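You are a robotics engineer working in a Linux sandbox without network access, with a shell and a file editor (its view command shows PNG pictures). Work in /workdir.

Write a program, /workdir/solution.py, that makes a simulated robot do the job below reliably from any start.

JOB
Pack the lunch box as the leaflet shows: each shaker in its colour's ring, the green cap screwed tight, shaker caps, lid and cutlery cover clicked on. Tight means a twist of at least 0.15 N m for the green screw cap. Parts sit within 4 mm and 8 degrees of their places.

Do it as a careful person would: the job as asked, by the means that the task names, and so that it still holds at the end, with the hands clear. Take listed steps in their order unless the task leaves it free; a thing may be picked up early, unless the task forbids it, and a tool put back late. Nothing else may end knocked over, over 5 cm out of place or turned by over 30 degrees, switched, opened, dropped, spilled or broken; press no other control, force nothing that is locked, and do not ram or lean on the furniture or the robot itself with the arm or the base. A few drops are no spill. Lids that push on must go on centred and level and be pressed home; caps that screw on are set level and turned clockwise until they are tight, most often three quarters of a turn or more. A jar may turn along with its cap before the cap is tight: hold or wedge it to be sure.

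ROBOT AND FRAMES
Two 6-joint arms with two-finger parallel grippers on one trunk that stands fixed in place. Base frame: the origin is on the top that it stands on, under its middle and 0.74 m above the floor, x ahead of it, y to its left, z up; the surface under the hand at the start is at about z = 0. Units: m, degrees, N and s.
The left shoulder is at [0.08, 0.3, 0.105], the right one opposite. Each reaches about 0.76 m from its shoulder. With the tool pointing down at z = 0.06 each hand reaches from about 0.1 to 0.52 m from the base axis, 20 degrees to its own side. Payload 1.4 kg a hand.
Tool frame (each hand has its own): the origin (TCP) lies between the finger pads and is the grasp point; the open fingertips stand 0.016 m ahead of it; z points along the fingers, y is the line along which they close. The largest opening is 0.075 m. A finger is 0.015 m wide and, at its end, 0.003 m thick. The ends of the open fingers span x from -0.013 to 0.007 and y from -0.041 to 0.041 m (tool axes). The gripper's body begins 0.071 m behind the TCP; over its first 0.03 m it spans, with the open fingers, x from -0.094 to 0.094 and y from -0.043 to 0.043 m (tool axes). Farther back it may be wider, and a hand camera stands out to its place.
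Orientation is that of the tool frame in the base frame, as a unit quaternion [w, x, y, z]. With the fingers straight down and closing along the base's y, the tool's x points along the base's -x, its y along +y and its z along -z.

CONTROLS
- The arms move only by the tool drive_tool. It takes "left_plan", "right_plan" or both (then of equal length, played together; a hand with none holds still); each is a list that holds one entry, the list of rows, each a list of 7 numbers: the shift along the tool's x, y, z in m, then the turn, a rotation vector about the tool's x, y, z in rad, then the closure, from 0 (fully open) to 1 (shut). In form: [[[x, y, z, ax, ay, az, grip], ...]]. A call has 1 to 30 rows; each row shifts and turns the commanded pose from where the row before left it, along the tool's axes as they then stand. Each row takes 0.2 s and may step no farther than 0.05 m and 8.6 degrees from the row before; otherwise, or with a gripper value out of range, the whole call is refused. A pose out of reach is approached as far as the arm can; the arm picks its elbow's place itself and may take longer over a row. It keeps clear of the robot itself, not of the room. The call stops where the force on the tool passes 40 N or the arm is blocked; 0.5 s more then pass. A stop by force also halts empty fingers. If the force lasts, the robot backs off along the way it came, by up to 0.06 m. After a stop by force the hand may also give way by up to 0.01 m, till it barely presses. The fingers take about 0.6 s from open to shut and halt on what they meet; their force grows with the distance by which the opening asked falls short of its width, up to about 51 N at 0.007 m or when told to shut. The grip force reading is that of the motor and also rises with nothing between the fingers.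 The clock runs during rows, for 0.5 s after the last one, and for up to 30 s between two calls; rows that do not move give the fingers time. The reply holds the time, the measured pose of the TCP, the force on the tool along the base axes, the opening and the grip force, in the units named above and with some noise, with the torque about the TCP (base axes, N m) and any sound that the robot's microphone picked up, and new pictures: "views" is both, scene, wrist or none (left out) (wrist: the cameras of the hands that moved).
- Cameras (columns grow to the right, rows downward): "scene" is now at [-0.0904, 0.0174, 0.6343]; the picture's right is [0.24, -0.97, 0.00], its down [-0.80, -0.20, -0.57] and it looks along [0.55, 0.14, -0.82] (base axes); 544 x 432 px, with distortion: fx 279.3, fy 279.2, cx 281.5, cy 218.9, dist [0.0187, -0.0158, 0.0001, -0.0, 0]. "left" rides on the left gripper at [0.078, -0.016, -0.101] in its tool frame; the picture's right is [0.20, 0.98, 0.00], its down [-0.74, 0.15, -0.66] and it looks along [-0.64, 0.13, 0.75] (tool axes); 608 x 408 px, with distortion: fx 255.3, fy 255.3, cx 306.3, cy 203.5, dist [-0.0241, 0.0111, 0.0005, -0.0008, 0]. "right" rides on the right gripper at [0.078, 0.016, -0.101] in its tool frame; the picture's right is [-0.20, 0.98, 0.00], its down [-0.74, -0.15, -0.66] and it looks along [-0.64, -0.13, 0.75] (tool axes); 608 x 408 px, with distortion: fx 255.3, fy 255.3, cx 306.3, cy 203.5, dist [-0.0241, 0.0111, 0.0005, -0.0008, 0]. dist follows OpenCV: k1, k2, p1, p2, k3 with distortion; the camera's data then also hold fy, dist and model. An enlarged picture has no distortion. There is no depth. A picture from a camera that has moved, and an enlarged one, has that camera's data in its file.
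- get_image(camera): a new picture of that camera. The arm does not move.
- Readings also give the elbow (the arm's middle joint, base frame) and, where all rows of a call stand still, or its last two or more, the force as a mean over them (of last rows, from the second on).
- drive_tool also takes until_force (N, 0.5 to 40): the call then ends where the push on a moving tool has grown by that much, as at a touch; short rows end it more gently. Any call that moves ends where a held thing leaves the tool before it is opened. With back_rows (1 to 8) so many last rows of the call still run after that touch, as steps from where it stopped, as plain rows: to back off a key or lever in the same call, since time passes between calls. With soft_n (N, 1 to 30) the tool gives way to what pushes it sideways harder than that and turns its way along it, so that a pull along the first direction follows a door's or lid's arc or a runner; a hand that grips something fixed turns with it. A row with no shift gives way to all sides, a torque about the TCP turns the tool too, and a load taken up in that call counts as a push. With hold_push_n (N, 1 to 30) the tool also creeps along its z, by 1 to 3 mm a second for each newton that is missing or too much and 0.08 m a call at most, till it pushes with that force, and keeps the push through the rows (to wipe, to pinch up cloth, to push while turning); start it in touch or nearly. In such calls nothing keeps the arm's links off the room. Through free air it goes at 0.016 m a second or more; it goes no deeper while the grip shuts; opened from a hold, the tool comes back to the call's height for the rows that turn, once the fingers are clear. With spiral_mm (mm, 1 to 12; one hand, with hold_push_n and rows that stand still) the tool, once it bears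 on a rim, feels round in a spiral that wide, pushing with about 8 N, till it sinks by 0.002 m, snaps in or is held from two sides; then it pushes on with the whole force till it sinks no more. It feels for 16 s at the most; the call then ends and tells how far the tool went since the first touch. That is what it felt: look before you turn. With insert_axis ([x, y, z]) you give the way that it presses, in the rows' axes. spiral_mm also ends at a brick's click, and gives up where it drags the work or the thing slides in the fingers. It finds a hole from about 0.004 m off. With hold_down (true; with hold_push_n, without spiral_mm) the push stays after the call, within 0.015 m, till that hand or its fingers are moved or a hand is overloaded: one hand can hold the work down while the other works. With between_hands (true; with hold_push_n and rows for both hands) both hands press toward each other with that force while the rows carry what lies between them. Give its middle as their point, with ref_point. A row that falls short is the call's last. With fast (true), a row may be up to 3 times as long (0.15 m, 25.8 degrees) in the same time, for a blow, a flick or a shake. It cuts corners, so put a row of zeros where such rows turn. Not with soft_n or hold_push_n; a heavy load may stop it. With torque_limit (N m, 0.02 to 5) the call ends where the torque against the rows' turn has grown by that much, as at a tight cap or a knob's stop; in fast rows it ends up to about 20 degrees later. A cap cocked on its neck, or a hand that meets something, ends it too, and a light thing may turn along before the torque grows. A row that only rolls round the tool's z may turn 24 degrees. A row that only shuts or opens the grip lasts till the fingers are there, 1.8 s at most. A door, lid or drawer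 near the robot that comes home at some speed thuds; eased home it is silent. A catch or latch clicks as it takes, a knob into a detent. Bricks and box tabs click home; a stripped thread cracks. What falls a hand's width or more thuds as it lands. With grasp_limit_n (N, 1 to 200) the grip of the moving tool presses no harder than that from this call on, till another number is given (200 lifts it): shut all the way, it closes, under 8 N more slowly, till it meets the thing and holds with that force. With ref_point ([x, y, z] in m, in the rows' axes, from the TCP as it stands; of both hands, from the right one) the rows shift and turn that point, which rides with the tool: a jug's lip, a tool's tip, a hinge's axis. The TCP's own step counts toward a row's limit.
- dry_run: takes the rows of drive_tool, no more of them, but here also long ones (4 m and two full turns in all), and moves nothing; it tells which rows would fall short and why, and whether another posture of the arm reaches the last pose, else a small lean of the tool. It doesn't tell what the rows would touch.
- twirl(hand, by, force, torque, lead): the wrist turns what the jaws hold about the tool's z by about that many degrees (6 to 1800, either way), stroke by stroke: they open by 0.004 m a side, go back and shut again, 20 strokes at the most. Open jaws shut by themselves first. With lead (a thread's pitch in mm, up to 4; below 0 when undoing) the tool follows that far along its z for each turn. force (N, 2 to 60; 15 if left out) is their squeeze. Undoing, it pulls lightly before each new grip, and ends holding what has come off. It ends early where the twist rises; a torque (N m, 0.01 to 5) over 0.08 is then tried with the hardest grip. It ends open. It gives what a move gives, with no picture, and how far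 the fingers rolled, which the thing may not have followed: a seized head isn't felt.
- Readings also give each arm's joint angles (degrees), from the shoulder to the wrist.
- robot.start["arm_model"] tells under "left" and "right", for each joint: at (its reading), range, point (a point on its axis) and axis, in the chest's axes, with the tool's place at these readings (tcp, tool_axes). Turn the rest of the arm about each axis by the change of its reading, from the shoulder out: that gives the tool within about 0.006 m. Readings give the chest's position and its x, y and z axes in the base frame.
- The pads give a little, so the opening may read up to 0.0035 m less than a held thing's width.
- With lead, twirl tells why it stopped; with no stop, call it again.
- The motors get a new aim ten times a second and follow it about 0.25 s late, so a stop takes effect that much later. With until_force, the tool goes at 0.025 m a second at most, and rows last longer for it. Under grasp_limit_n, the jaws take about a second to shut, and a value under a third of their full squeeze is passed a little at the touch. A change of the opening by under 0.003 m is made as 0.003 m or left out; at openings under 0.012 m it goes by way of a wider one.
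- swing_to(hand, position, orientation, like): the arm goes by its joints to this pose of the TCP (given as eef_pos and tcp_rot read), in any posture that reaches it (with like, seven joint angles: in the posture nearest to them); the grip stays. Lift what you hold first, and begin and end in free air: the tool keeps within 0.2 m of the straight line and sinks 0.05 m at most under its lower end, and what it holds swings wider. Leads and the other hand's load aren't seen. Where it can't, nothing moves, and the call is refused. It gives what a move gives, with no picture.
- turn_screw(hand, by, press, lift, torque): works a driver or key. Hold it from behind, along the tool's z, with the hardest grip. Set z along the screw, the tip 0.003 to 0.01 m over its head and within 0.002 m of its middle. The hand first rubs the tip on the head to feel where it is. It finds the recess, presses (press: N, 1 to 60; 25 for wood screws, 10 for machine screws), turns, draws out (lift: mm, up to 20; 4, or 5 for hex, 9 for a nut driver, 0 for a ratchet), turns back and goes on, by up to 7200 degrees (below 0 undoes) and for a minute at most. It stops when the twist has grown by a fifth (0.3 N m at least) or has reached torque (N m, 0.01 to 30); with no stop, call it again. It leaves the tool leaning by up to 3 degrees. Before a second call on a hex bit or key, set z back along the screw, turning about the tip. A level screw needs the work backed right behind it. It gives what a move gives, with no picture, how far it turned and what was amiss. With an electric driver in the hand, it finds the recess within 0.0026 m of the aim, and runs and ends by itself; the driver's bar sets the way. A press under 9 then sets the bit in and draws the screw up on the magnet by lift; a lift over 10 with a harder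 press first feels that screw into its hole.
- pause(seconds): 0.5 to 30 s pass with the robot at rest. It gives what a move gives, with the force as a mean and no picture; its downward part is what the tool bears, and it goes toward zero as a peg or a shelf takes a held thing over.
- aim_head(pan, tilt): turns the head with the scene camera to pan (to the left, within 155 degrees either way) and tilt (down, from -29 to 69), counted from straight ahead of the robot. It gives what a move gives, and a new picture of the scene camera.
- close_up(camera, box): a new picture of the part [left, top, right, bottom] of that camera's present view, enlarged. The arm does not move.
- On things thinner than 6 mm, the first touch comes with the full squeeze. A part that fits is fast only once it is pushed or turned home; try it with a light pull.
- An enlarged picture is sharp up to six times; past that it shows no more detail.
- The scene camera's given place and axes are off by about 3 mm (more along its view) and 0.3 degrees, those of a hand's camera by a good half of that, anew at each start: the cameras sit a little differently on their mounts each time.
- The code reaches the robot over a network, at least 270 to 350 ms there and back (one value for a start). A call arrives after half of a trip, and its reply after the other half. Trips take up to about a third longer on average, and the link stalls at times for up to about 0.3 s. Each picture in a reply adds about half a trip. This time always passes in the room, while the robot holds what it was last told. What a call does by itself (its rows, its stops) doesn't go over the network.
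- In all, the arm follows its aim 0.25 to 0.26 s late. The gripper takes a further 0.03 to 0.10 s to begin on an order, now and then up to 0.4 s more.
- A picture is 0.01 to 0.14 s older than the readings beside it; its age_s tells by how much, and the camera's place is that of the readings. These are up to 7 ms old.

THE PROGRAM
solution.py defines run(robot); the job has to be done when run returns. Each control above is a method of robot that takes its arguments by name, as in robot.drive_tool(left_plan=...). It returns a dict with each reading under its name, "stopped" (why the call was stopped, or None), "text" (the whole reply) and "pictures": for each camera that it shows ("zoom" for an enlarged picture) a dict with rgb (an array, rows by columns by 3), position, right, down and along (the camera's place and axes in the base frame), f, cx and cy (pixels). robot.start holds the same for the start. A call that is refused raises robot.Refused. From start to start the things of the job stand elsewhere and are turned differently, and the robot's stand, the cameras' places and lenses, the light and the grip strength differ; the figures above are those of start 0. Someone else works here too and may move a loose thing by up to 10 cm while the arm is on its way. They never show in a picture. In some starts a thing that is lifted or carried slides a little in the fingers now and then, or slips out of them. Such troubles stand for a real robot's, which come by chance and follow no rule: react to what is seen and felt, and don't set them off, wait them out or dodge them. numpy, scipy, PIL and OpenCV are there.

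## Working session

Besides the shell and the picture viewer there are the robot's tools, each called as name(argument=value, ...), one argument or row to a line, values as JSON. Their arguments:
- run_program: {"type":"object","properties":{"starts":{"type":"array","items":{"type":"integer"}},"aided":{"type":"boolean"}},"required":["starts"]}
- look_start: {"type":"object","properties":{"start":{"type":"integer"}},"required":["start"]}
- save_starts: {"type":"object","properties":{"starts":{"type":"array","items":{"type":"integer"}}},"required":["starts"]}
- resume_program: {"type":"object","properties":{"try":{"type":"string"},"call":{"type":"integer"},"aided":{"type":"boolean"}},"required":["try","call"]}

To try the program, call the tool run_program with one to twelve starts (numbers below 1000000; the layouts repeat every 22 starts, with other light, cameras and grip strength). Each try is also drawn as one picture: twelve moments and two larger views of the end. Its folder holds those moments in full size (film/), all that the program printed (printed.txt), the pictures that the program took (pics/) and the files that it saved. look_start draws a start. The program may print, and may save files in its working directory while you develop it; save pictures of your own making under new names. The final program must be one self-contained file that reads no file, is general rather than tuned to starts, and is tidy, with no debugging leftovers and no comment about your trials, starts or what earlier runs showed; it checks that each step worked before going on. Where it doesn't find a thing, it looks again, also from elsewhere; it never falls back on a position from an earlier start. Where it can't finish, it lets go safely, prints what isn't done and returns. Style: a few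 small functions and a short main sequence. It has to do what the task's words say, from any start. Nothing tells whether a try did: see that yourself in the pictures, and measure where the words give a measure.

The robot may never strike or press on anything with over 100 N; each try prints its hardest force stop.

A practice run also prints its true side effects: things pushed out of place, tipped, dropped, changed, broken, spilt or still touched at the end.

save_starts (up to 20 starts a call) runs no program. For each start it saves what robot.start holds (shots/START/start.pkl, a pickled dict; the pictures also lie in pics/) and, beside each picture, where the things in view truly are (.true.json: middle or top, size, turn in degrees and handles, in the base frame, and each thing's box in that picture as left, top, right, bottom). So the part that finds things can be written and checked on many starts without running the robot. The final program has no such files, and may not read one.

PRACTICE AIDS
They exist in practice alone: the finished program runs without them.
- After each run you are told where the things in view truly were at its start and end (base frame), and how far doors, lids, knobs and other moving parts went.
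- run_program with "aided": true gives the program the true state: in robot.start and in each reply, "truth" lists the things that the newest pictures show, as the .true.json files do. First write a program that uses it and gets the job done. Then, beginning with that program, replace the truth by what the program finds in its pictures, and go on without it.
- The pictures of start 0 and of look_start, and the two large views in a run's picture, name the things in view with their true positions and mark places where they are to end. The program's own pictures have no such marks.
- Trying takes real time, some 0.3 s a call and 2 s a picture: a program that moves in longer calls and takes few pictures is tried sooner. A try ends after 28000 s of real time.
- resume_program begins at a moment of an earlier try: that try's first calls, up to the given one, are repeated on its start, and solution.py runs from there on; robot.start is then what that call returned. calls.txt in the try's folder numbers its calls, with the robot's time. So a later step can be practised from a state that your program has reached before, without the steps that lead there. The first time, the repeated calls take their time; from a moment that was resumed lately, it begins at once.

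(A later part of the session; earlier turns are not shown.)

run_program(
  starts=[20,21,42,43,223,224,225,226,227,228,229,230],
)

```text
start 20: the program ran to its end; ended at 1613 s after 755 calls; force stops 1, the hardest at 40 N; side effects: frittata platter leaflet was pushed out of place; picture: runs/045_start20/film.png
truly, at the start (base frame, m): lunch box middle [0.253, 0.581, 0.021], turned -160.0 degrees; long divider middle [0.485, 0.44, 0.024], turned -94.0 degrees; short divider middle [0.441, 0.443, 0.024], turned -94.0 degrees; ice pack middle [0.291, 0.218, 0.018], turned 177.0 degrees; frittata square middle [0.569, 0.203, 0.015], turned -160.0 degrees; frittata square middle [0.157, 0.219, 0.015], turned -65.0 degrees; orange tomato middle [0.329, 0.375, 0.012], turned -101.0 degrees; orange tomato middle [0.509, 0.138, 0.018], turned 83.0 degrees; orange tomato middle [0.398, 0.05, 0.012], turned -51.0 degrees; dressing pot middle [0.288, 0.093, 0.022], turned 121.0 degrees; salt shaker middle [0.096, 0.421, 0.022], turned -27.0 degrees; pepper shaker middle [0.384, 0.326, 0.022], turned -154.0 degrees; travel fork middle [0.426, 0.695, 0.016], turned -97.0 degrees; travel spoon middle [0.479, 0.689, 0.016], turned -97.0 degrees; green screw cap middle [0.564, 0.089, 0.008], turned 98.0 degrees; white shaker cap middle [0.163, 0.442, 0.006], turned 108.0 degrees
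truly, at the end (base frame, m): lunch box middle [0.251, 0.58, 0.021], turned -160.0 degrees; frittata square middle [0.315, 0.639, 0.019], turned -161.0 degrees; frittata square middle [0.267, 0.622, 0.019], turned -70.0 degrees; dressing pot middle [0.288, 0.093, 0.022], turned 121.0 degrees; travel spoon middle [0.479, 0.689, 0.016], turned -97.0 degrees; green screw cap middle [0.564, 0.089, 0.008], turned 98.0 degrees; black shaker cap middle [0.277, 0.412, 0.006], turned 109.0 degrees; lunch box lid middle [0.135, 0.81, 0.02], turned 178.0 degrees; cutlery cover middle [0.492, 0.896, 0.011], turned 17.0 degrees
Trouble: the salt shaker is not where it was
Trouble: the salt shaker is not where it was
Trouble: the right arm was stopped: stopped in row 24 (right hand): the force on the tool passed its limit at 40 N (the readings are from after the stop); the commanded pose is now the measured one
Trouble: the salt shaker is not where it was
Trouble: no hand can get at the salt shaker
Trouble: no hand can get at the salt shaker
Trouble: no hand can get at the salt shaker
Trouble: no hand can get at the salt shaker
Trouble: no hand can get at the salt shaker
Trouble: no hand can get at the salt shaker
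Not done: salt shaker, pot, black cap, white cap, green cap, lid, spoon, fork, cover

start 21: the program ran to its end; ended at 2191 s after 1001 calls; force stops 0; side effects: none; picture: runs/045_start21/film.png
truly, at the start (base frame, m): lunch box middle [0.305, 0.381, 0.021], turned -93.0 degrees; long divider middle [0.475, 0.369, 0.024], turned -86.0 degrees; short divider middle [0.432, 0.366, 0.024], turned -86.0 degrees; ice pack middle [0.152, 0.161, 0.018], turned 49.0 degrees; frittata square middle [0.241, 0.104, 0.015], turned -106.0 degrees; frittata square middle [0.406, 0.194, 0.021], turned 110.0 degrees; orange tomato middle [0.297, 0.097, 0.012], turned 109.0 degrees; orange tomato middle [0.323, 0.039, 0.012], turned -83.0 degrees; orange tomato middle [0.573, 0.091, 0.012], turned -64.0 degrees; dressing pot middle [0.111, 0.417, 0.022], turned 144.0 degrees; salt shaker middle [0.309, 0.176, 0.022], turned -22.0 degrees; pepper shaker middle [0.084, 0.046, 0.022], turned -99.0 degrees; travel fork middle [0.435, 0.576, 0.016], turned -89.0 degrees; travel spoon middle [0.488, 0.577, 0.016], turned -89.0 degrees; green screw cap middle [0.258, -0.008, 0.008], turned 0.0 degrees; white shaker cap middle [0.518, -0.057, 0.006], turned -59.0 degrees
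truly, at the end (base frame, m): lunch box middle [0.303, 0.379, 0.021], turned -93.0 degrees; travel fork middle [0.29, 0.38, 0.063], turned -93.0 degrees; travel spoon middle [0.315, 0.379, 0.063], turned -93.0 degrees; lunch box lid middle [0.303, 0.379, 0.054], turned 87.0 degrees; cutlery cover middle [0.303, 0.379, 0.077], turned 87.0 degrees; tomato dish middle [0.24, -0.765, 0.005], turned -90.0 degrees; serving platter middle [0.365, -0.49, 0.008], turned -90.0 degrees; frittata wedge middle [0.272, -0.28, 0.025], turned 0.0 degrees; cutlery rest middle [0.461, 0.579, 0.006], turned -89.0 degrees
The lunch box is packed.

start 42: the program ran to its end; ended at 2810 s after 1292 calls; force stops 0; side effects: none; picture: runs/045_start42/film.png
truly, at the start (base frame, m): lunch box middle [0.253, 0.581, 0.021], turned -160.0 degrees; long divider middle [0.485, 0.44, 0.024], turned -94.0 degrees; short divider middle [0.441, 0.443, 0.024], turned -94.0 degrees; ice pack middle [0.291, 0.218, 0.018], turned 177.0 degrees; frittata square middle [0.569, 0.203, 0.015], turned -160.0 degrees; frittata square middle [0.157, 0.219, 0.015], turned -65.0 degrees; orange tomato middle [0.329, 0.375, 0.012], turned -101.0 degrees; orange tomato middle [0.509, 0.138, 0.018], turned 83.0 degrees; orange tomato middle [0.398, 0.05, 0.012], turned -51.0 degrees; dressing pot middle [0.288, 0.093, 0.022], turned 121.0 degrees; salt shaker middle [0.096, 0.421, 0.022], turned -27.0 degrees; pepper shaker middle [0.384, 0.326, 0.022], turned -154.0 degrees; travel fork middle [0.426, 0.695, 0.016], turned -97.0 degrees; travel spoon middle [0.479, 0.689, 0.016], turned -97.0 degrees; green screw cap middle [0.564, 0.089, 0.008], turned 98.0 degrees; white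 shaker cap middle [0.163, 0.442, 0.006], turned 108.0 degrees
truly, at the end (base frame, m): lunch box middle [0.225, 0.559, 0.021], turned -170.0 degrees; long divider middle [0.225, 0.559, 0.022], turned -170.0 degrees; short divider middle [0.225, 0.558, 0.022], turned -80.0 degrees; ice pack middle [0.286, 0.532, 0.022], turned -170.0 degrees; frittata square middle [0.248, 0.598, 0.019], turned -170.0 degrees; frittata square middle [0.299, 0.609, 0.019], turned -80.0 degrees; orange tomato middle [0.131, 0.578, 0.016], turned -106.0 degrees; orange tomato middle [0.164, 0.584, 0.016], turned 123.0 degrees; orange tomato middle [0.195, 0.59, 0.016], turned 139.0 degrees; dressing pot middle [0.202, 0.518, 0.026], turned 90.0 degrees; salt shaker middle [0.164, 0.511, 0.026], turned -80.0 degrees; pepper shaker middle [0.137, 0.506, 0.026], turned -144.0 degrees; travel fork middle [0.426, 0.695, 0.016], turned -97.0 degrees; travel spoon middle [0.479, 0.689, 0.016], turned -97.0 degrees; green screw cap middle [0.202, 0.518, 0.046], turned -121.0 degrees; white shaker cap middle [0.164, 0.511, 0.046], turned 178.0 degrees
Trouble: the left arm was stopped: out of reach
Trouble: the left arm was stopped: out of reach
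Trouble: the left arm was stopped: out of reach
Trouble: no hand can get at the salt shaker
Trouble: the right arm was stopped: stopped in row 30 (right hand): the arm was blocked (forearm on something outside); the commanded pose is now the measured one
Trouble: the right arm was stopped: stopped in row 8 (right hand): the arm was blocked; the commanded pose is now the measured one
Trouble: the salt shaker is not where it was
Trouble: the salt shaker is not where it was
Trouble: the left hand cannot get there with the salt shaker
Trouble: the fingers missed the lid
Trouble: the fingers missed the lid
Trouble: the fingers missed the lid
Trouble: the fingers missed the lid
Trouble: the fingers missed the lid
Trouble: the fingers missed the lid
Trouble: the fingers missed the lid
Trouble: the fingers missed the lid
Trouble: the fingers missed the lid
Trouble: the fingers missed the lid
Not done: lid, spoon, fork, cover

start 43: the program ran to its end; ended at 3298 s after 1465 calls; force stops 0; side effects: none; picture: runs/045_start43/film.png
truly, at the start (base frame, m): lunch box middle [0.305, 0.381, 0.021], turned -93.0 degrees; long divider middle [0.475, 0.369, 0.024], turned -86.0 degrees; short divider middle [0.432, 0.366, 0.024], turned -86.0 degrees; ice pack middle [0.152, 0.161, 0.018], turned 49.0 degrees; frittata square middle [0.241, 0.104, 0.015], turned -106.0 degrees; frittata square middle [0.406, 0.194, 0.021], turned 110.0 degrees; orange tomato middle [0.297, 0.097, 0.012], turned 109.0 degrees; orange tomato middle [0.323, 0.039, 0.012], turned -83.0 degrees; orange tomato middle [0.573, 0.091, 0.012], turned -64.0 degrees; dressing pot middle [0.111, 0.417, 0.022], turned 144.0 degrees; salt shaker middle [0.309, 0.176, 0.022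], turned -22.0 degrees; pepper shaker middle [0.084, 0.046, 0.022], turned -99.0 degrees; travel fork middle [0.435, 0.576, 0.016], turned -89.0 degrees; travel spoon middle [0.488, 0.577, 0.016], turned -89.0 degrees; green screw cap middle [0.258, -0.008, 0.008], turned 0.0 degrees; white shaker cap middle [0.518, -0.057, 0.006], turned -59.0 degrees
truly, at the end (base frame, m): lunch box middle [0.305, 0.378, 0.021], turned -93.0 degrees; long divider middle [0.304, 0.379, 0.022], turned -93.0 degrees; short divider middle [0.304, 0.378, 0.022], turned 178.0 degrees; ice pack middle [0.343, 0.432, 0.022], turned -93.0 degrees; frittata square middle [0.273, 0.46, 0.019], turned -3.0 degrees; frittata square middle [0.27, 0.409, 0.019], turned 178.0 degrees; orange tomato middle [0.266, 0.325, 0.016], turned -135.0 degrees; orange tomato middle [0.267, 0.357, 0.016], turned -131.0 degrees; orange tomato middle [0.264, 0.291, 0.016], turned 143.0 degrees; salt shaker middle [0.337, 0.309, 0.026], turned 65.0 degrees; pepper shaker middle [0.336, 0.281, 0.026], turned -56.0 degrees; travel fork middle [0.435, 0.576, 0.016], turned -89.0 degrees; travel spoon middle [0.488, 0.577, 0.016], turned -89.0 degrees; green screw cap middle [0.258, -0.008, 0.008], turned 0.0 degrees; white shaker cap middle [0.518, -0.057, 0.006], turned -59.0 degrees; black shaker cap middle [0.149, -0.048, 0.006], turned -5.0 degrees
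Trouble: not found: pot
Trouble: not found: pot
Trouble: not found: pot
Trouble: not found: pot
Trouble: not found: pot
Trouble: not found: pot
Trouble: not found: pot
Trouble: not found: pot
Trouble: not found: pot
Trouble: not found: pot
Not done: pot, black cap, white cap, green cap, lid, spoon, fork, cover

start 223: the program ran to its end; ended at 2217 s after 1107 calls; force stops 0; side effects: none; picture: runs/045_start223/film.png
truly, at the start (base frame, m): lunch box middle [0.219, 0.464, 0.021], turned -167.0 degrees; long divider middle [0.471, 0.482, 0.024], turned -107.0 degrees; short divider middle [0.428, 0.495, 0.024], turned -107.0 degrees; ice pack middle [0.284, 0.17, 0.018], turned -4.0 degrees; frittata square middle [0.312, 0.263, 0.015], turned -162.0 degrees; frittata square middle [0.408, 0.111, 0.015], turned 111.0 degrees; orange tomato middle [0.62, 0.237, 0.012], turned 167.0 degrees; orange tomato middle [0.394, 0.047, 0.012], turned 168.0 degrees; orange tomato middle [0.26, 0.099, 0.012], turned -144.0 degrees; dressing pot middle [0.171, 0.191, 0.022], turned 12.0 degrees; salt shaker middle [0.337, 0.332, 0.022], turned -86.0 degrees; pepper shaker middle [0.593, 0.096, 0.022], turned -176.0 degrees; travel fork middle [0.44, 0.699, 0.016], turned -74.0 degrees; travel spoon middle [0.491, 0.714, 0.016], turned -74.0 degrees; green screw cap middle [0.165, 0.274, 0.008], turned 176.0 degrees; white shaker cap middle [0.193, 0.044, 0.006], turned 159.0 degrees
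truly, at the end (base frame, m): lunch box middle [0.169, 0.585, 0.021], turned 128.0 degrees; travel fork middle [0.18, 0.595, 0.063], turned 131.0 degrees; travel spoon middle [0.162, 0.575, 0.063], turned 132.0 degrees; lunch box lid middle [0.169, 0.585, 0.054], turned -52.0 degrees; cutlery cover middle [0.169, 0.585, 0.077], turned -52.0 degrees; tomato dish middle [0.24, -0.665, 0.005], turned -90.0 degrees; serving platter middle [0.365, -0.39, 0.008], turned -90.0 degrees
Trouble: the tomato 3 is not where it was
Trouble: the fork is not where it was
Trouble: the fork is not where it was
Trouble: the fork is not where it was
Trouble: the lid is not where it was
The lunch box is packed.

start 224: the program ran to its end; ended at 1902 s after 880 calls; force stops 0; side effects: none; picture: runs/045_start224/film.png
truly, at the start (base frame, m): lunch box middle [0.323, -0.131, 0.021], turned -89.0 degrees; long divider middle [0.481, -0.174, 0.024], turned -83.0 degrees; short divider middle [0.437, -0.179, 0.024], turned -83.0 degrees; ice pack middle [0.291, -0.365, 0.018], turned -176.0 degrees; frittata square middle [0.414, -0.292, 0.019], turned 11.0 degrees; frittata square middle [0.343, -0.516, 0.015], turned -14.0 degrees; orange tomato middle [0.406, -0.363, 0.018], turned 130.0 degrees; orange tomato middle [0.309, -0.305, 0.012], turned -150.0 degrees; orange tomato middle [0.55, -0.412, 0.012], turned 149.0 degrees; dressing pot middle [0.104, -0.026, 0.022], turned 83.0 degrees; salt shaker middle [0.082, -0.518, 0.022], turned -61.0 degrees; pepper shaker middle [0.246, -0.465, 0.022], turned 57.0 degrees; travel fork middle [0.421, 0.079, 0.016], turned -92.0 degrees; travel spoon middle [0.474, 0.077, 0.016], turned -92.0 degrees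; green screw cap middle [0.146, -0.41, 0.008], turned -77.0 degrees; white shaker cap middle [0.528, -0.525, 0.006], turned -170.0 degrees
truly, at the end (base frame, m): lunch box middle [0.31, -0.137, 0.021], turned -90.0 degrees; travel fork middle [0.299, -0.137, 0.063], turned -90.0 degrees; travel spoon middle [0.324, -0.138, 0.063], turned -90.0 degrees; lunch box lid middle [0.31, -0.137, 0.054], turned 90.0 degrees; cutlery cover middle [0.31, -0.137, 0.077], turned 91.0 degrees; frittata wedge middle [0.272, -0.62, 0.025], turned 0.0 degrees; frittata wedge middle [0.272, -0.7, 0.025], turned 0.0 degrees; frittata wedge middle [0.272, -0.78, 0.025], turned 0.0 degrees; frittata board middle [0.338, -0.7, 0.006], turned -90.0 degrees; frittata wedge middle [0.404, -0.7, 0.025], turned 180.0 degrees
truly, parts that move: green gift box right inner wall turns from 90 (shut) to 0 (open) degrees: 0 at the start, 0 to 0 on the way, 0 at the end; green gift box right wall top turns from 90 (shut) to 0 (open) degrees: 0 at the start, 0 to 0 on the way, 0 at the end; green gift box right front ear turns from 90 (shut) to 0 (open) degrees: -0 at the start, -0 to -0 on the way, -0 at the end; green gift box right outer wall turns from 90 (shut) to 0 (open) degrees: -0 at the start, -0 to -0 on the way, -0 at the end; green gift box right back ear turns from 90 (shut) to 0 (open) degrees: 0 at the start, 0 to 0 on the way, 0 at the end; green gift box front wall turns from 90 (shut) to 0 (open) degrees: 0 at the start, 0 to 0 on the way, 0 at the end; green gift box right lid wing turns from 90 (shut) to 0 (open) degrees: 0 at the start, 0 to 0 on the way, 0 at the end
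Trouble: the lid is not where it was
The lunch box is packed.

start 225: the program ran to its end; ended at 1965 s after 893 calls; force stops 0; side effects: none; picture: runs/045_start225/film.png
truly, at the start (base frame, m): lunch box middle [0.243, 0.207, 0.021], turned 177.0 degrees; long divider middle [0.453, 0.167, 0.024], turned -108.0 degrees; short divider middle [0.411, 0.181, 0.024], turned -108.0 degrees; ice pack middle [0.181, -0.206, 0.018], turned 17.0 degrees; frittata square middle [0.39, -0.093, 0.021], turned -72.0 degrees; frittata square middle [0.28, 0.02, 0.015], turned -88.0 degrees; orange tomato middle [0.331, -0.074, 0.012], turned 92.0 degrees; orange tomato middle [0.322, -0.122, 0.012], turned -72.0 degrees; orange tomato middle [0.105, -0.084, 0.012], turned 172.0 degrees; dressing pot middle [0.35, -0.192, 0.022], turned 160.0 degrees; salt shaker middle [0.226, 0.005, 0.022], turned 175.0 degrees; pepper shaker middle [0.245, -0.049, 0.022], turned -59.0 degrees; travel fork middle [0.352, 0.407, 0.016], turned -122.0 degrees; travel spoon middle [0.396, 0.379, 0.016], turned -122.0 degrees; green screw cap middle [0.356, 0.049, 0.008], turned 171.0 degrees; white shaker cap middle [0.434, -0.218, 0.006], turned 10.0 degrees
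truly, at the end (base frame, m): lunch box middle [0.251, 0.172, 0.021], turned -135.0 degrees; travel fork middle [0.242, 0.182, 0.063], turned -135.0 degrees; travel spoon middle [0.26, 0.162, 0.063], turned -136.0 degrees; lunch box lid middle [0.251, 0.172, 0.054], turned 45.0 degrees; cutlery cover middle [0.251, 0.172, 0.077], turned 45.0 degrees; frittata wedge middle [0.272, -0.48, 0.025], turned 0.0 degrees; frittata wedge middle [0.272, -0.4, 0.025], turned 0.0 degrees; frittata wedge middle [0.404, -0.48, 0.025], turned 180.0 degrees; frittata wedge middle [0.272, -0.32, 0.025], turned 0.0 degrees; frittata board middle [0.338, -0.4, 0.006], turned -90.0 degrees; serving platter middle [0.365, -0.69, 0.008], turned -90.0 degrees; frittata wedge middle [0.404, -0.4, 0.025], turned 180.0 degrees; pepper tin middle [0.16, 0.845, 0.009], turned 4.0 degrees; cutlery rest middle [0.375, 0.395, 0.006], turned -122.0 degrees
The lunch box is packed.

start 226: the program ran to its end; ended at 1775 s after 818 calls; force stops 0; side effects: none; picture: runs/045_start226/film.png
truly, at the start (base frame, m): lunch box middle [0.251, 0.362, 0.021], turned 132.0 degrees; long divider middle [0.483, 0.363, 0.024], turned -84.0 degrees; short divider middle [0.439, 0.358, 0.024], turned -84.0 degrees; ice pack middle [0.172, 0.15, 0.018], turned -169.0 degrees; frittata square middle [0.381, 0.096, 0.021], turned -40.0 degrees; frittata square middle [0.463, -0.032, 0.015], turned 157.0 degrees; orange tomato middle [0.469, 0.131, 0.018], turned 25.0 degrees; orange tomato middle [0.644, 0.079, 0.012], turned -162.0 degrees; orange tomato middle [0.425, 0.237, 0.012], turned -26.0 degrees; dressing pot middle [0.285, -0.048, 0.022], turned 94.0 degrees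; salt shaker middle [0.063, 0.064, 0.022], turned 171.0 degrees; pepper shaker middle [0.124, -0.032, 0.022], turned -144.0 degrees; travel fork middle [0.416, 0.583, 0.016], turned -87.0 degrees; travel spoon middle [0.469, 0.586, 0.016], turned -87.0 degrees; green screw cap middle [0.332, 0.19, 0.008], turned -88.0 degrees; white shaker cap middle [0.275, 0.078, 0.006], turned -115.0 degrees
truly, at the end (base frame, m): lunch box middle [0.261, 0.386, 0.021], turned 121.0 degrees; travel fork middle [0.271, 0.392, 0.063], turned 121.0 degrees; travel spoon middle [0.251, 0.379, 0.063], turned 121.0 degrees; lunch box lid middle [0.261, 0.386, 0.054], turned 121.0 degrees; cutlery cover middle [0.261, 0.386, 0.077], turned -59.0 degrees; tomato dish middle [0.24, -0.765, 0.005], turned -90.0 degrees; serving platter middle [0.365, -0.49, 0.008], turned -90.0 degrees; cutlery rest middle [0.442, 0.587, 0.006], turned -87.0 degrees
Trouble: the fingers missed the lid
The lunch box is packed.

start 227: the program ran to its end; ended at 1659 s after 774 calls; force stops 0; side effects: none; picture: runs/045_start227/film.png
truly, at the start (base frame, m): lunch box middle [0.3, 0.132, 0.021], turned -91.0 degrees; long divider middle [0.487, 0.163, 0.024], turned -77.0 degrees; short divider middle [0.444, 0.153, 0.024], turned -77.0 degrees; ice pack middle [0.315, -0.055, 0.018], turned -90.0 degrees; frittata square middle [0.431, -0.011, 0.019], turned 37.0 degrees; frittata square middle [0.25, -0.063, 0.015], turned -98.0 degrees; orange tomato middle [0.576, -0.112, 0.012], turned -27.0 degrees; orange tomato middle [0.508, -0.128, 0.018], turned -76.0 degrees; orange tomato middle [0.362, -0.218, 0.012], turned -68.0 degrees; dressing pot middle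 [0.136, 0.048, 0.022], turned -99.0 degrees; salt shaker middle [0.252, -0.143, 0.022], turned 76.0 degrees; pepper shaker middle [0.542, -0.226, 0.022], turned -44.0 degrees; travel fork middle [0.428, 0.376, 0.016], turned -69.0 degrees; travel spoon middle [0.478, 0.395, 0.016], turned -69.0 degrees; green screw cap middle [0.148, 0.175, 0.008], turned -144.0 degrees; white shaker cap middle [0.114, -0.156, 0.006], turned -32.0 degrees
truly, at the end (base frame, m): lunch box middle [0.293, 0.132, 0.021], turned -91.0 degrees; travel fork middle [0.28, 0.134, 0.063], turned -91.0 degrees; travel spoon middle [0.307, 0.132, 0.063], turned -91.0 degrees; lunch box lid middle [0.293, 0.132, 0.054], turned 89.0 degrees; cutlery cover middle [0.293, 0.132, 0.077], turned 88.0 degrees; frittata wedge middle [0.272, -0.48, 0.025], turned 0.0 degrees; frittata wedge middle [0.272, -0.4, 0.025], turned 0.0 degrees; frittata wedge middle [0.404, -0.48, 0.025], turned 180.0 degrees; serving platter middle [0.365, -0.69, 0.008], turned -90.0 degrees; frittata board middle [0.338, -0.4, 0.006], turned -90.0 degrees; frittata wedge middle [0.272, -0.32, 0.025], turned 0.0 degrees; pepper tin middle [0.16, 0.845, 0.009], turned 4.0 degrees; frittata wedge middle [0.404, -0.4, 0.025], turned 180.0 degrees
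Trouble: the right hand cannot get there with the pepper shaker
The lunch box is packed.

start 228: the program ran to its end; ended at 1792 s after 817 calls; force stops 0; side effects: none; picture: runs/045_start228/film.png
truly, at the start (base frame, m): lunch box middle [0.312, 0.055, 0.021], turned -90.0 degrees; long divider middle [0.486, 0.061, 0.024], turned -88.0 degrees; short divider middle [0.442, 0.06, 0.024], turned -88.0 degrees; ice pack middle [0.592, -0.343, 0.018], turned -111.0 degrees; frittata square middle [0.387, -0.344, 0.015], turned 108.0 degrees; frittata square middle [0.273, -0.116, 0.015], turned 112.0 degrees; orange tomato middle [0.484, -0.314, 0.012], turned -17.0 degrees; orange tomato middle [0.326, -0.242, 0.012], turned 84.0 degrees; orange tomato middle [0.224, -0.197, 0.012], turned 118.0 degrees; dressing pot middle [0.175, 0.123, 0.022], turned -97.0 degrees; salt shaker middle [0.186, -0.111, 0.022], turned 106.0 degrees; pepper shaker middle [0.249, -0.264, 0.022], turned -56.0 degrees; travel fork middle [0.43, 0.309, 0.016], turned -99.0 degrees; travel spoon middle [0.482, 0.301, 0.016], turned -99.0 degrees; green screw cap middle [0.255, -0.335, 0.008], turned 165.0 degrees; white shaker cap middle [0.175, -0.171, 0.006], turned 20.0 degrees
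truly, at the end (base frame, m): lunch box middle [0.311, 0.056, 0.021], turned -90.0 degrees; travel fork middle [0.296, 0.057, 0.063], turned -90.0 degrees; travel spoon middle [0.323, 0.055, 0.063], turned -90.0 degrees; lunch box lid middle [0.311, 0.056, 0.054], turned -90.0 degrees; cutlery cover middle [0.311, 0.056, 0.077], turned 90.0 degrees; pepper tin middle [0.16, 0.745, 0.009], turned 4.0 degrees; frittata wedge middle [0.272, -0.42, 0.025], turned 0.0 degrees; frittata board middle [0.338, -0.5, 0.006], turned -90.0 degrees; frittata wedge middle [0.404, -0.58, 0.025], turned 180.0 degrees; frittata wedge middle [0.404, -0.5, 0.025], turned 180.0 degrees; frittata wedge middle [0.404, -0.42, 0.025], turned 180.0 degrees
The lunch box is packed.

start 229: the program ran to its end; ended at 1784 s after 827 calls; force stops 0; side effects: none; picture: runs/045_start229/film.png
truly, at the start (base frame, m): lunch box middle [0.302, 0.268, 0.021], turned -90.0 degrees; long divider middle [0.459, 0.253, 0.024], turned -94.0 degrees; short divider middle [0.415, 0.256, 0.024], turned -94.0 degrees; ice pack middle [0.126, -0.133, 0.018], turned 95.0 degrees; frittata square middle [0.306, -0.04, 0.015], turned 69.0 degrees; frittata square middle [0.389, -0.046, 0.021], turned -124.0 degrees; orange tomato middle [0.475, 0.117, 0.012], turned 4.0 degrees; orange tomato middle [0.244, 0.095, 0.012], turned 142.0 degrees; orange tomato middle [0.278, -0.147, 0.012], turned -122.0 degrees; dressing pot middle [0.149, 0.156, 0.022], turned -137.0 degrees; salt shaker middle [0.092, 0.092, 0.022], turned -87.0 degrees; pepper shaker middle [0.619, 0.02, 0.022], turned -162.0 degrees; travel fork middle [0.401, 0.498, 0.016], turned -68.0 degrees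; travel spoon middle [0.45, 0.517, 0.016], turned -68.0 degrees; green screw cap middle [0.326, 0.059, 0.008], turned 21.0 degrees; white shaker cap middle [0.1, -0.023, 0.006], turned -53.0 degrees
truly, at the end (base frame, m): lunch box middle [0.299, 0.271, 0.021], turned -90.0 degrees; travel fork middle [0.285, 0.27, 0.063], turned -90.0 degrees; travel spoon middle [0.312, 0.271, 0.063], turned -91.0 degrees; lunch box lid middle [0.299, 0.271, 0.054], turned 90.0 degrees; cutlery cover middle [0.299, 0.271, 0.077], turned 90.0 degrees; frittata wedge middle [0.272, -0.38, 0.025], turned 0.0 degrees; serving platter middle [0.365, -0.59, 0.008], turned -90.0 degrees; frittata wedge middle [0.272, -0.3, 0.025], turned 0.0 degrees; frittata wedge middle [0.404, -0.38, 0.025], turned 180.0 degrees; cutlery rest middle [0.424, 0.51, 0.006], turned -68.0 degrees; frittata board middle [0.338, -0.3, 0.006], turned -90.0 degrees
truly, parts that move: green gift box right inner wall turns from 90 (shut) to 0 (open) degrees: 0 at the start, 0 to 0 on the way, 0 at the end
The lunch box is packed.

start 230: the program ran to its end; ended at 2046 s after 970 calls; force stops 0; side effects: none; picture: runs/045_start230/film.png
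truly, at the start (base frame, m): lunch box middle [0.292, 0.152, 0.021], turned -89.0 degrees; long divider middle [0.502, 0.14, 0.024], turned -84.0 degrees; short divider middle [0.458, 0.135, 0.024], turned -84.0 degrees; ice pack middle [0.277, -0.083, 0.018], turned -99.0 degrees; frittata square middle [0.562, -0.211, 0.015], turned -156.0 degrees; frittata square middle [0.41, 0.046, 0.015], turned -3.0 degrees; orange tomato middle [0.077, 0.041, 0.012], turned -155.0 degrees; orange tomato middle [0.507, -0.044, 0.018], turned -38.0 degrees; orange tomato middle [0.43, -0.238, 0.012], turned 21.0 degrees; dressing pot middle [0.117, -0.108, 0.022], turned 65.0 degrees; salt shaker middle [0.159, 0.146, 0.022], turned 16.0 degrees; pepper shaker middle [0.282, -0.004, 0.022], turned 26.0 degrees; travel fork middle [0.454, 0.36, 0.016], turned -85.0 degrees; travel spoon middle [0.506, 0.365, 0.016], turned -85.0 degrees; green screw cap middle [0.17, -0.206, 0.008], turned -71.0 degrees; white shaker cap middle [0.231, -0.234, 0.006], turned -77.0 degrees
truly, at the end (base frame, m): lunch box middle [0.286, 0.151, 0.021], turned -89.0 degrees; travel fork middle [0.273, 0.151, 0.063], turned -89.0 degrees; travel spoon middle [0.298, 0.152, 0.063], turned -89.0 degrees; lunch box lid middle [0.286, 0.151, 0.054], turned 91.0 degrees; cutlery cover middle [0.286, 0.151, 0.077], turned -89.0 degrees; frittata wedge middle [0.272, -0.48, 0.025], turned 0.0 degrees; frittata wedge middle [0.272, -0.4, 0.025], turned 0.0 degrees; frittata wedge middle [0.404, -0.48, 0.025], turned 180.0 degrees; frittata wedge middle [0.272, -0.32, 0.025], turned 0.0 degrees; frittata board middle [0.338, -0.4, 0.006], turned -90.0 degrees; serving platter middle [0.365, -0.69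, 0.008], turned -90.0 degrees; frittata wedge middle [0.404, -0.4, 0.025], turned 180.0 degrees; pepper tin middle [0.16, 0.845, 0.009], turned 4.0 degrees
Trouble: the right arm was stopped: out of reach
Trouble: the black cap is not where it was
The lunch box is packed.
```

View /workdir/runs/045_start20/film.png

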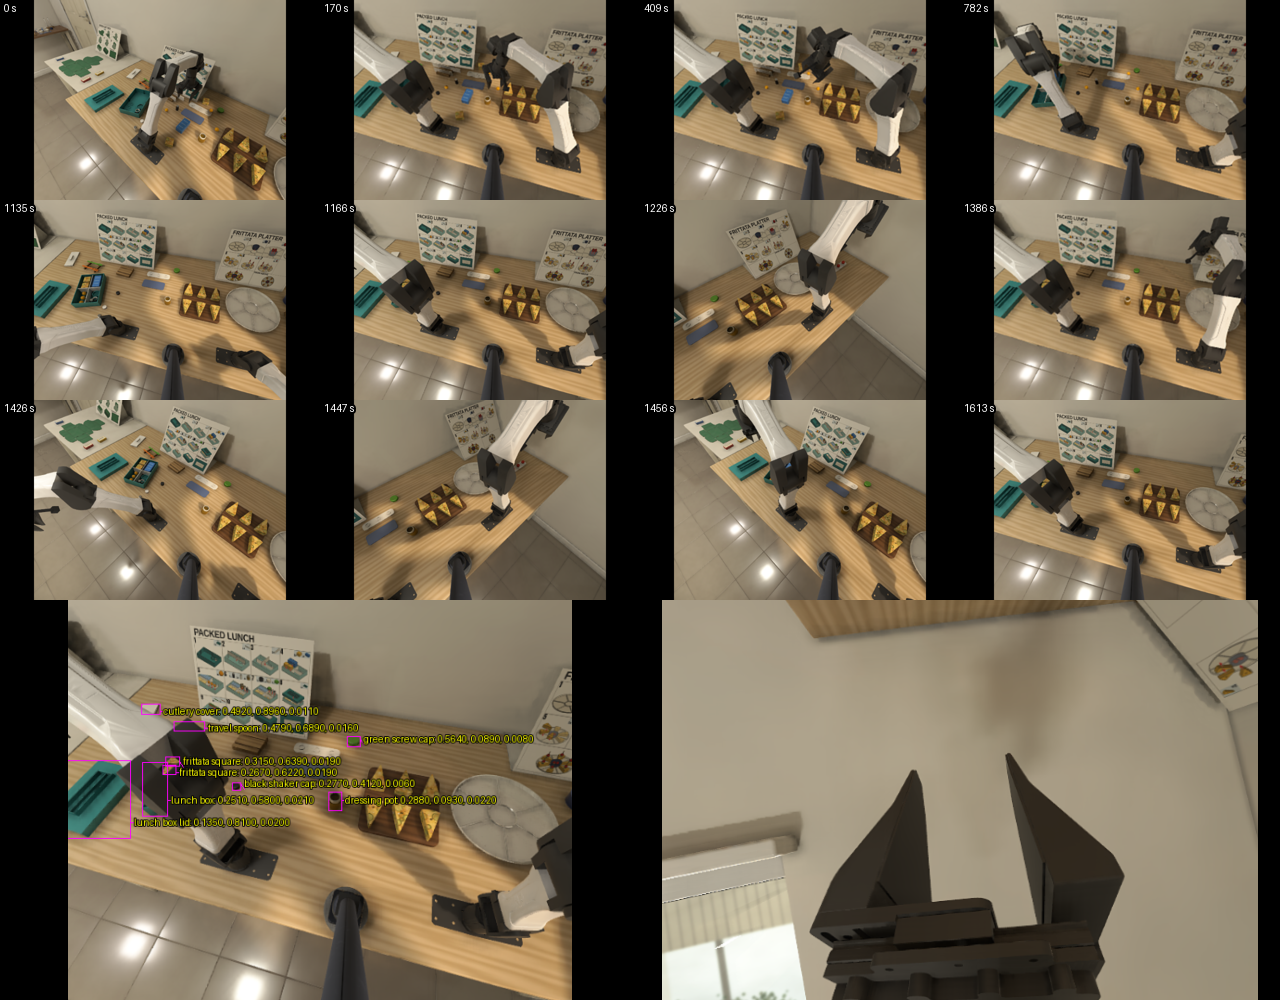

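```bash
cd /workdir; cp solution.py tmp/solution_045.py; cp dev/wrapper.py solution.py
ls runs/045_start20 runs/045_start20/pics | head -30; cat src/f_search.py
```

```text
runs/045_start20:
calls.txt
film
film.png
pics
printed.txt
solution.py

runs/045_start20/pics:
000_left.json
000_left.png
000_right.json
000_right.png
000_scene.json
000_scene.png
009_scene.json
009_scene.png
010_zoom.json
010_zoom.png
011_zoom.json
011_zoom.png
012_scene.json
012_scene.png
013_zoom.json
013_zoom.png
014_zoom.json
014_zoom.png
015_scene.json
015_scene.png
016_zoom.json
# ---------------------------------------------------------------- finding things

def within_reach(points):
    return (np.hypot(points[:, 0] - 60, abs(points[:, 1]) - 300) < 780) & (points[:, 0] > -130)


def vacant(bodies, points):
    """Which points lie outside the hulls of all these bodies."""
    return np.all([(carried(inv(at), points) @ solid.planes[0][:, :3].T + solid.planes[0][:, 3]).max(-1) > 4
                   for solids, at in [*bodies, (STAND, np.eye(4))] for solid in solids], 0)


def rim_match(view, kind, places, z, gap, stride=1):
    """For places (x, y, heading): how well the picture has the kind's colours a gap inside its outline and not outside."""
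    angle = np.radians(places[:, 2])
    spin, middle = np.complex64(np.exp(1j * angle))[:, None], np.complex64(places[:, :2] @ (1, 1j))[:, None]
    pixel = np.hypot(abs(middle - complex(*view.eye[:2])), view.eye[2]) / view.focal[0]
    gap, steps = np.float32(np.maximum(gap, np.minimum(3.5 * pixel, 6))), []
    for colour, points, normals, spans in kind.rims:
        points, normals = (np.complex64(part[::stride] @ (1, 1j)) * spin for part in (points, normals))
        points += middle
        far_side = ((points - complex(*view.eye[:2])) * normals.conj()).real > 0
        heights = np.where(far_side, *np.float32(z + spans[::stride, ::-1].T))
        probes = (points + way * normals for way in (-gap, gap))
        inner, outer = (view.shows(colour, cv2.merge([probe.real, probe.imag, heights])) for probe in probes)
        steps.append(np.where(np.minimum(inner, outer) < 0, 0.2, inner * (1 - 0.9 * outer)))
    return np.hstack(steps).mean(1)


def candidates(view, kind, z, around, radius, count, taken):
    """The best few places of a kind in one picture, each as its match and its pose."""
    stride = max(1, int(0.6 * kind.step * view.focal[0] / norm(view.eye - np.r_[around[:2], 0])))
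    coloured = cv2.dilate(view.likeness(kind.rims[0][0])[::stride, ::stride], np.ones((5, 5))) > 50
    spots = view.at_height(np.argwhere(coloured)[:, ::-1] * stride, z + kind.rims[0][3].mean())
    spots[:, :2] = (spots[:, :2] / kind.step).round() * kind.step
    near = (norm(spots[:, :2] - around[:2], axis=1) < radius + kind.radius) & within_reach(spots)
    spots = np.unique(spots[near].round(2), axis=0)
    spots = spots[~view.hidden(spots)]
    if not len(spots):
        return []
    middle = kind.rims[0][1].mean(0)
    headings = np.arange(0, max(kind.period, 1), np.degrees(1.4 * kind.step / norm(kind.rims[0][1] - middle, axis=1).max()))
    offsets = np.array([np.r_[-turn(z=angle)[:2, :2] @ middle, angle] for angle in headings])
    places = (spots[:, None] * (1, 1, 0) + offsets).reshape(-1, 3)
    for stride, kept in ((4, 1500), (1, 300)):
        batches = np.array_split(places, len(places) // 20000 + 1)
        match = np.concatenate([rim_match(view, kind, batch, z, kind.step, stride) for batch in batches])
        if stride == 1:
            match *= vacant(taken, places * (1, 1, 0) + (0, 0, z + 6))
        best = np.argsort(-match)[:kept]
        places, match = places[best], match[best]
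    found = []
    for value, (x, y, angle) in zip(match, places):
        if value > 0.25 and len(found) < count and all(norm(at[:2, 3] - (x, y)) > 5 * kind.step for _, at in found):
            found.append((value, pose((x, y, z), (0, 0, angle))))
    return found


def search(views, kind, z, around, radius, taken=()):
    """The likely poses of a kind of thing at a height, near a point and outside some bodies. Each comes with its merit
    and the view that shows it; the best is the first."""
    rough = [(value, at, view) for view in views for value, at in candidates(view, kind, z, around, radius, 4, taken)]
    tried, fitted = [], []
    for _, at, view in sorted(rough, key=lambda item: -item[0]):
        if len(tried) == 12 or sum(apart(at, other) < 4 * kind.step for other in tried) > 3:
            continue
        tried.append(at)
        for guess in (at, at @ turn(z=180)) if kind.period == 360 else (at,):
            loose = (2 * kind.step, 2 * kind.step, 0, 0, 0, 6 if kind.period else 0)
            fit = Fit([view], kind.solids, guess, loose, 2 * kind.step, most=250)
            place = np.r_[fit.pose[:2, 3], heading(fit.pose[:, 0])]
            match = rim_match(view, kind, place[None], z, 1 + 0.4 * kind.step)[0]
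            if norm(place[:2] - around[:2]) < radius and vacant(taken, carried(fit.pose, 0.6 * kind.hem + (0, 0, 6))).all():
                fitted.append((np.sqrt(match * fit.score), fit.pose, view))
    return sorted(fitted, key=lambda item: -item[0])
```

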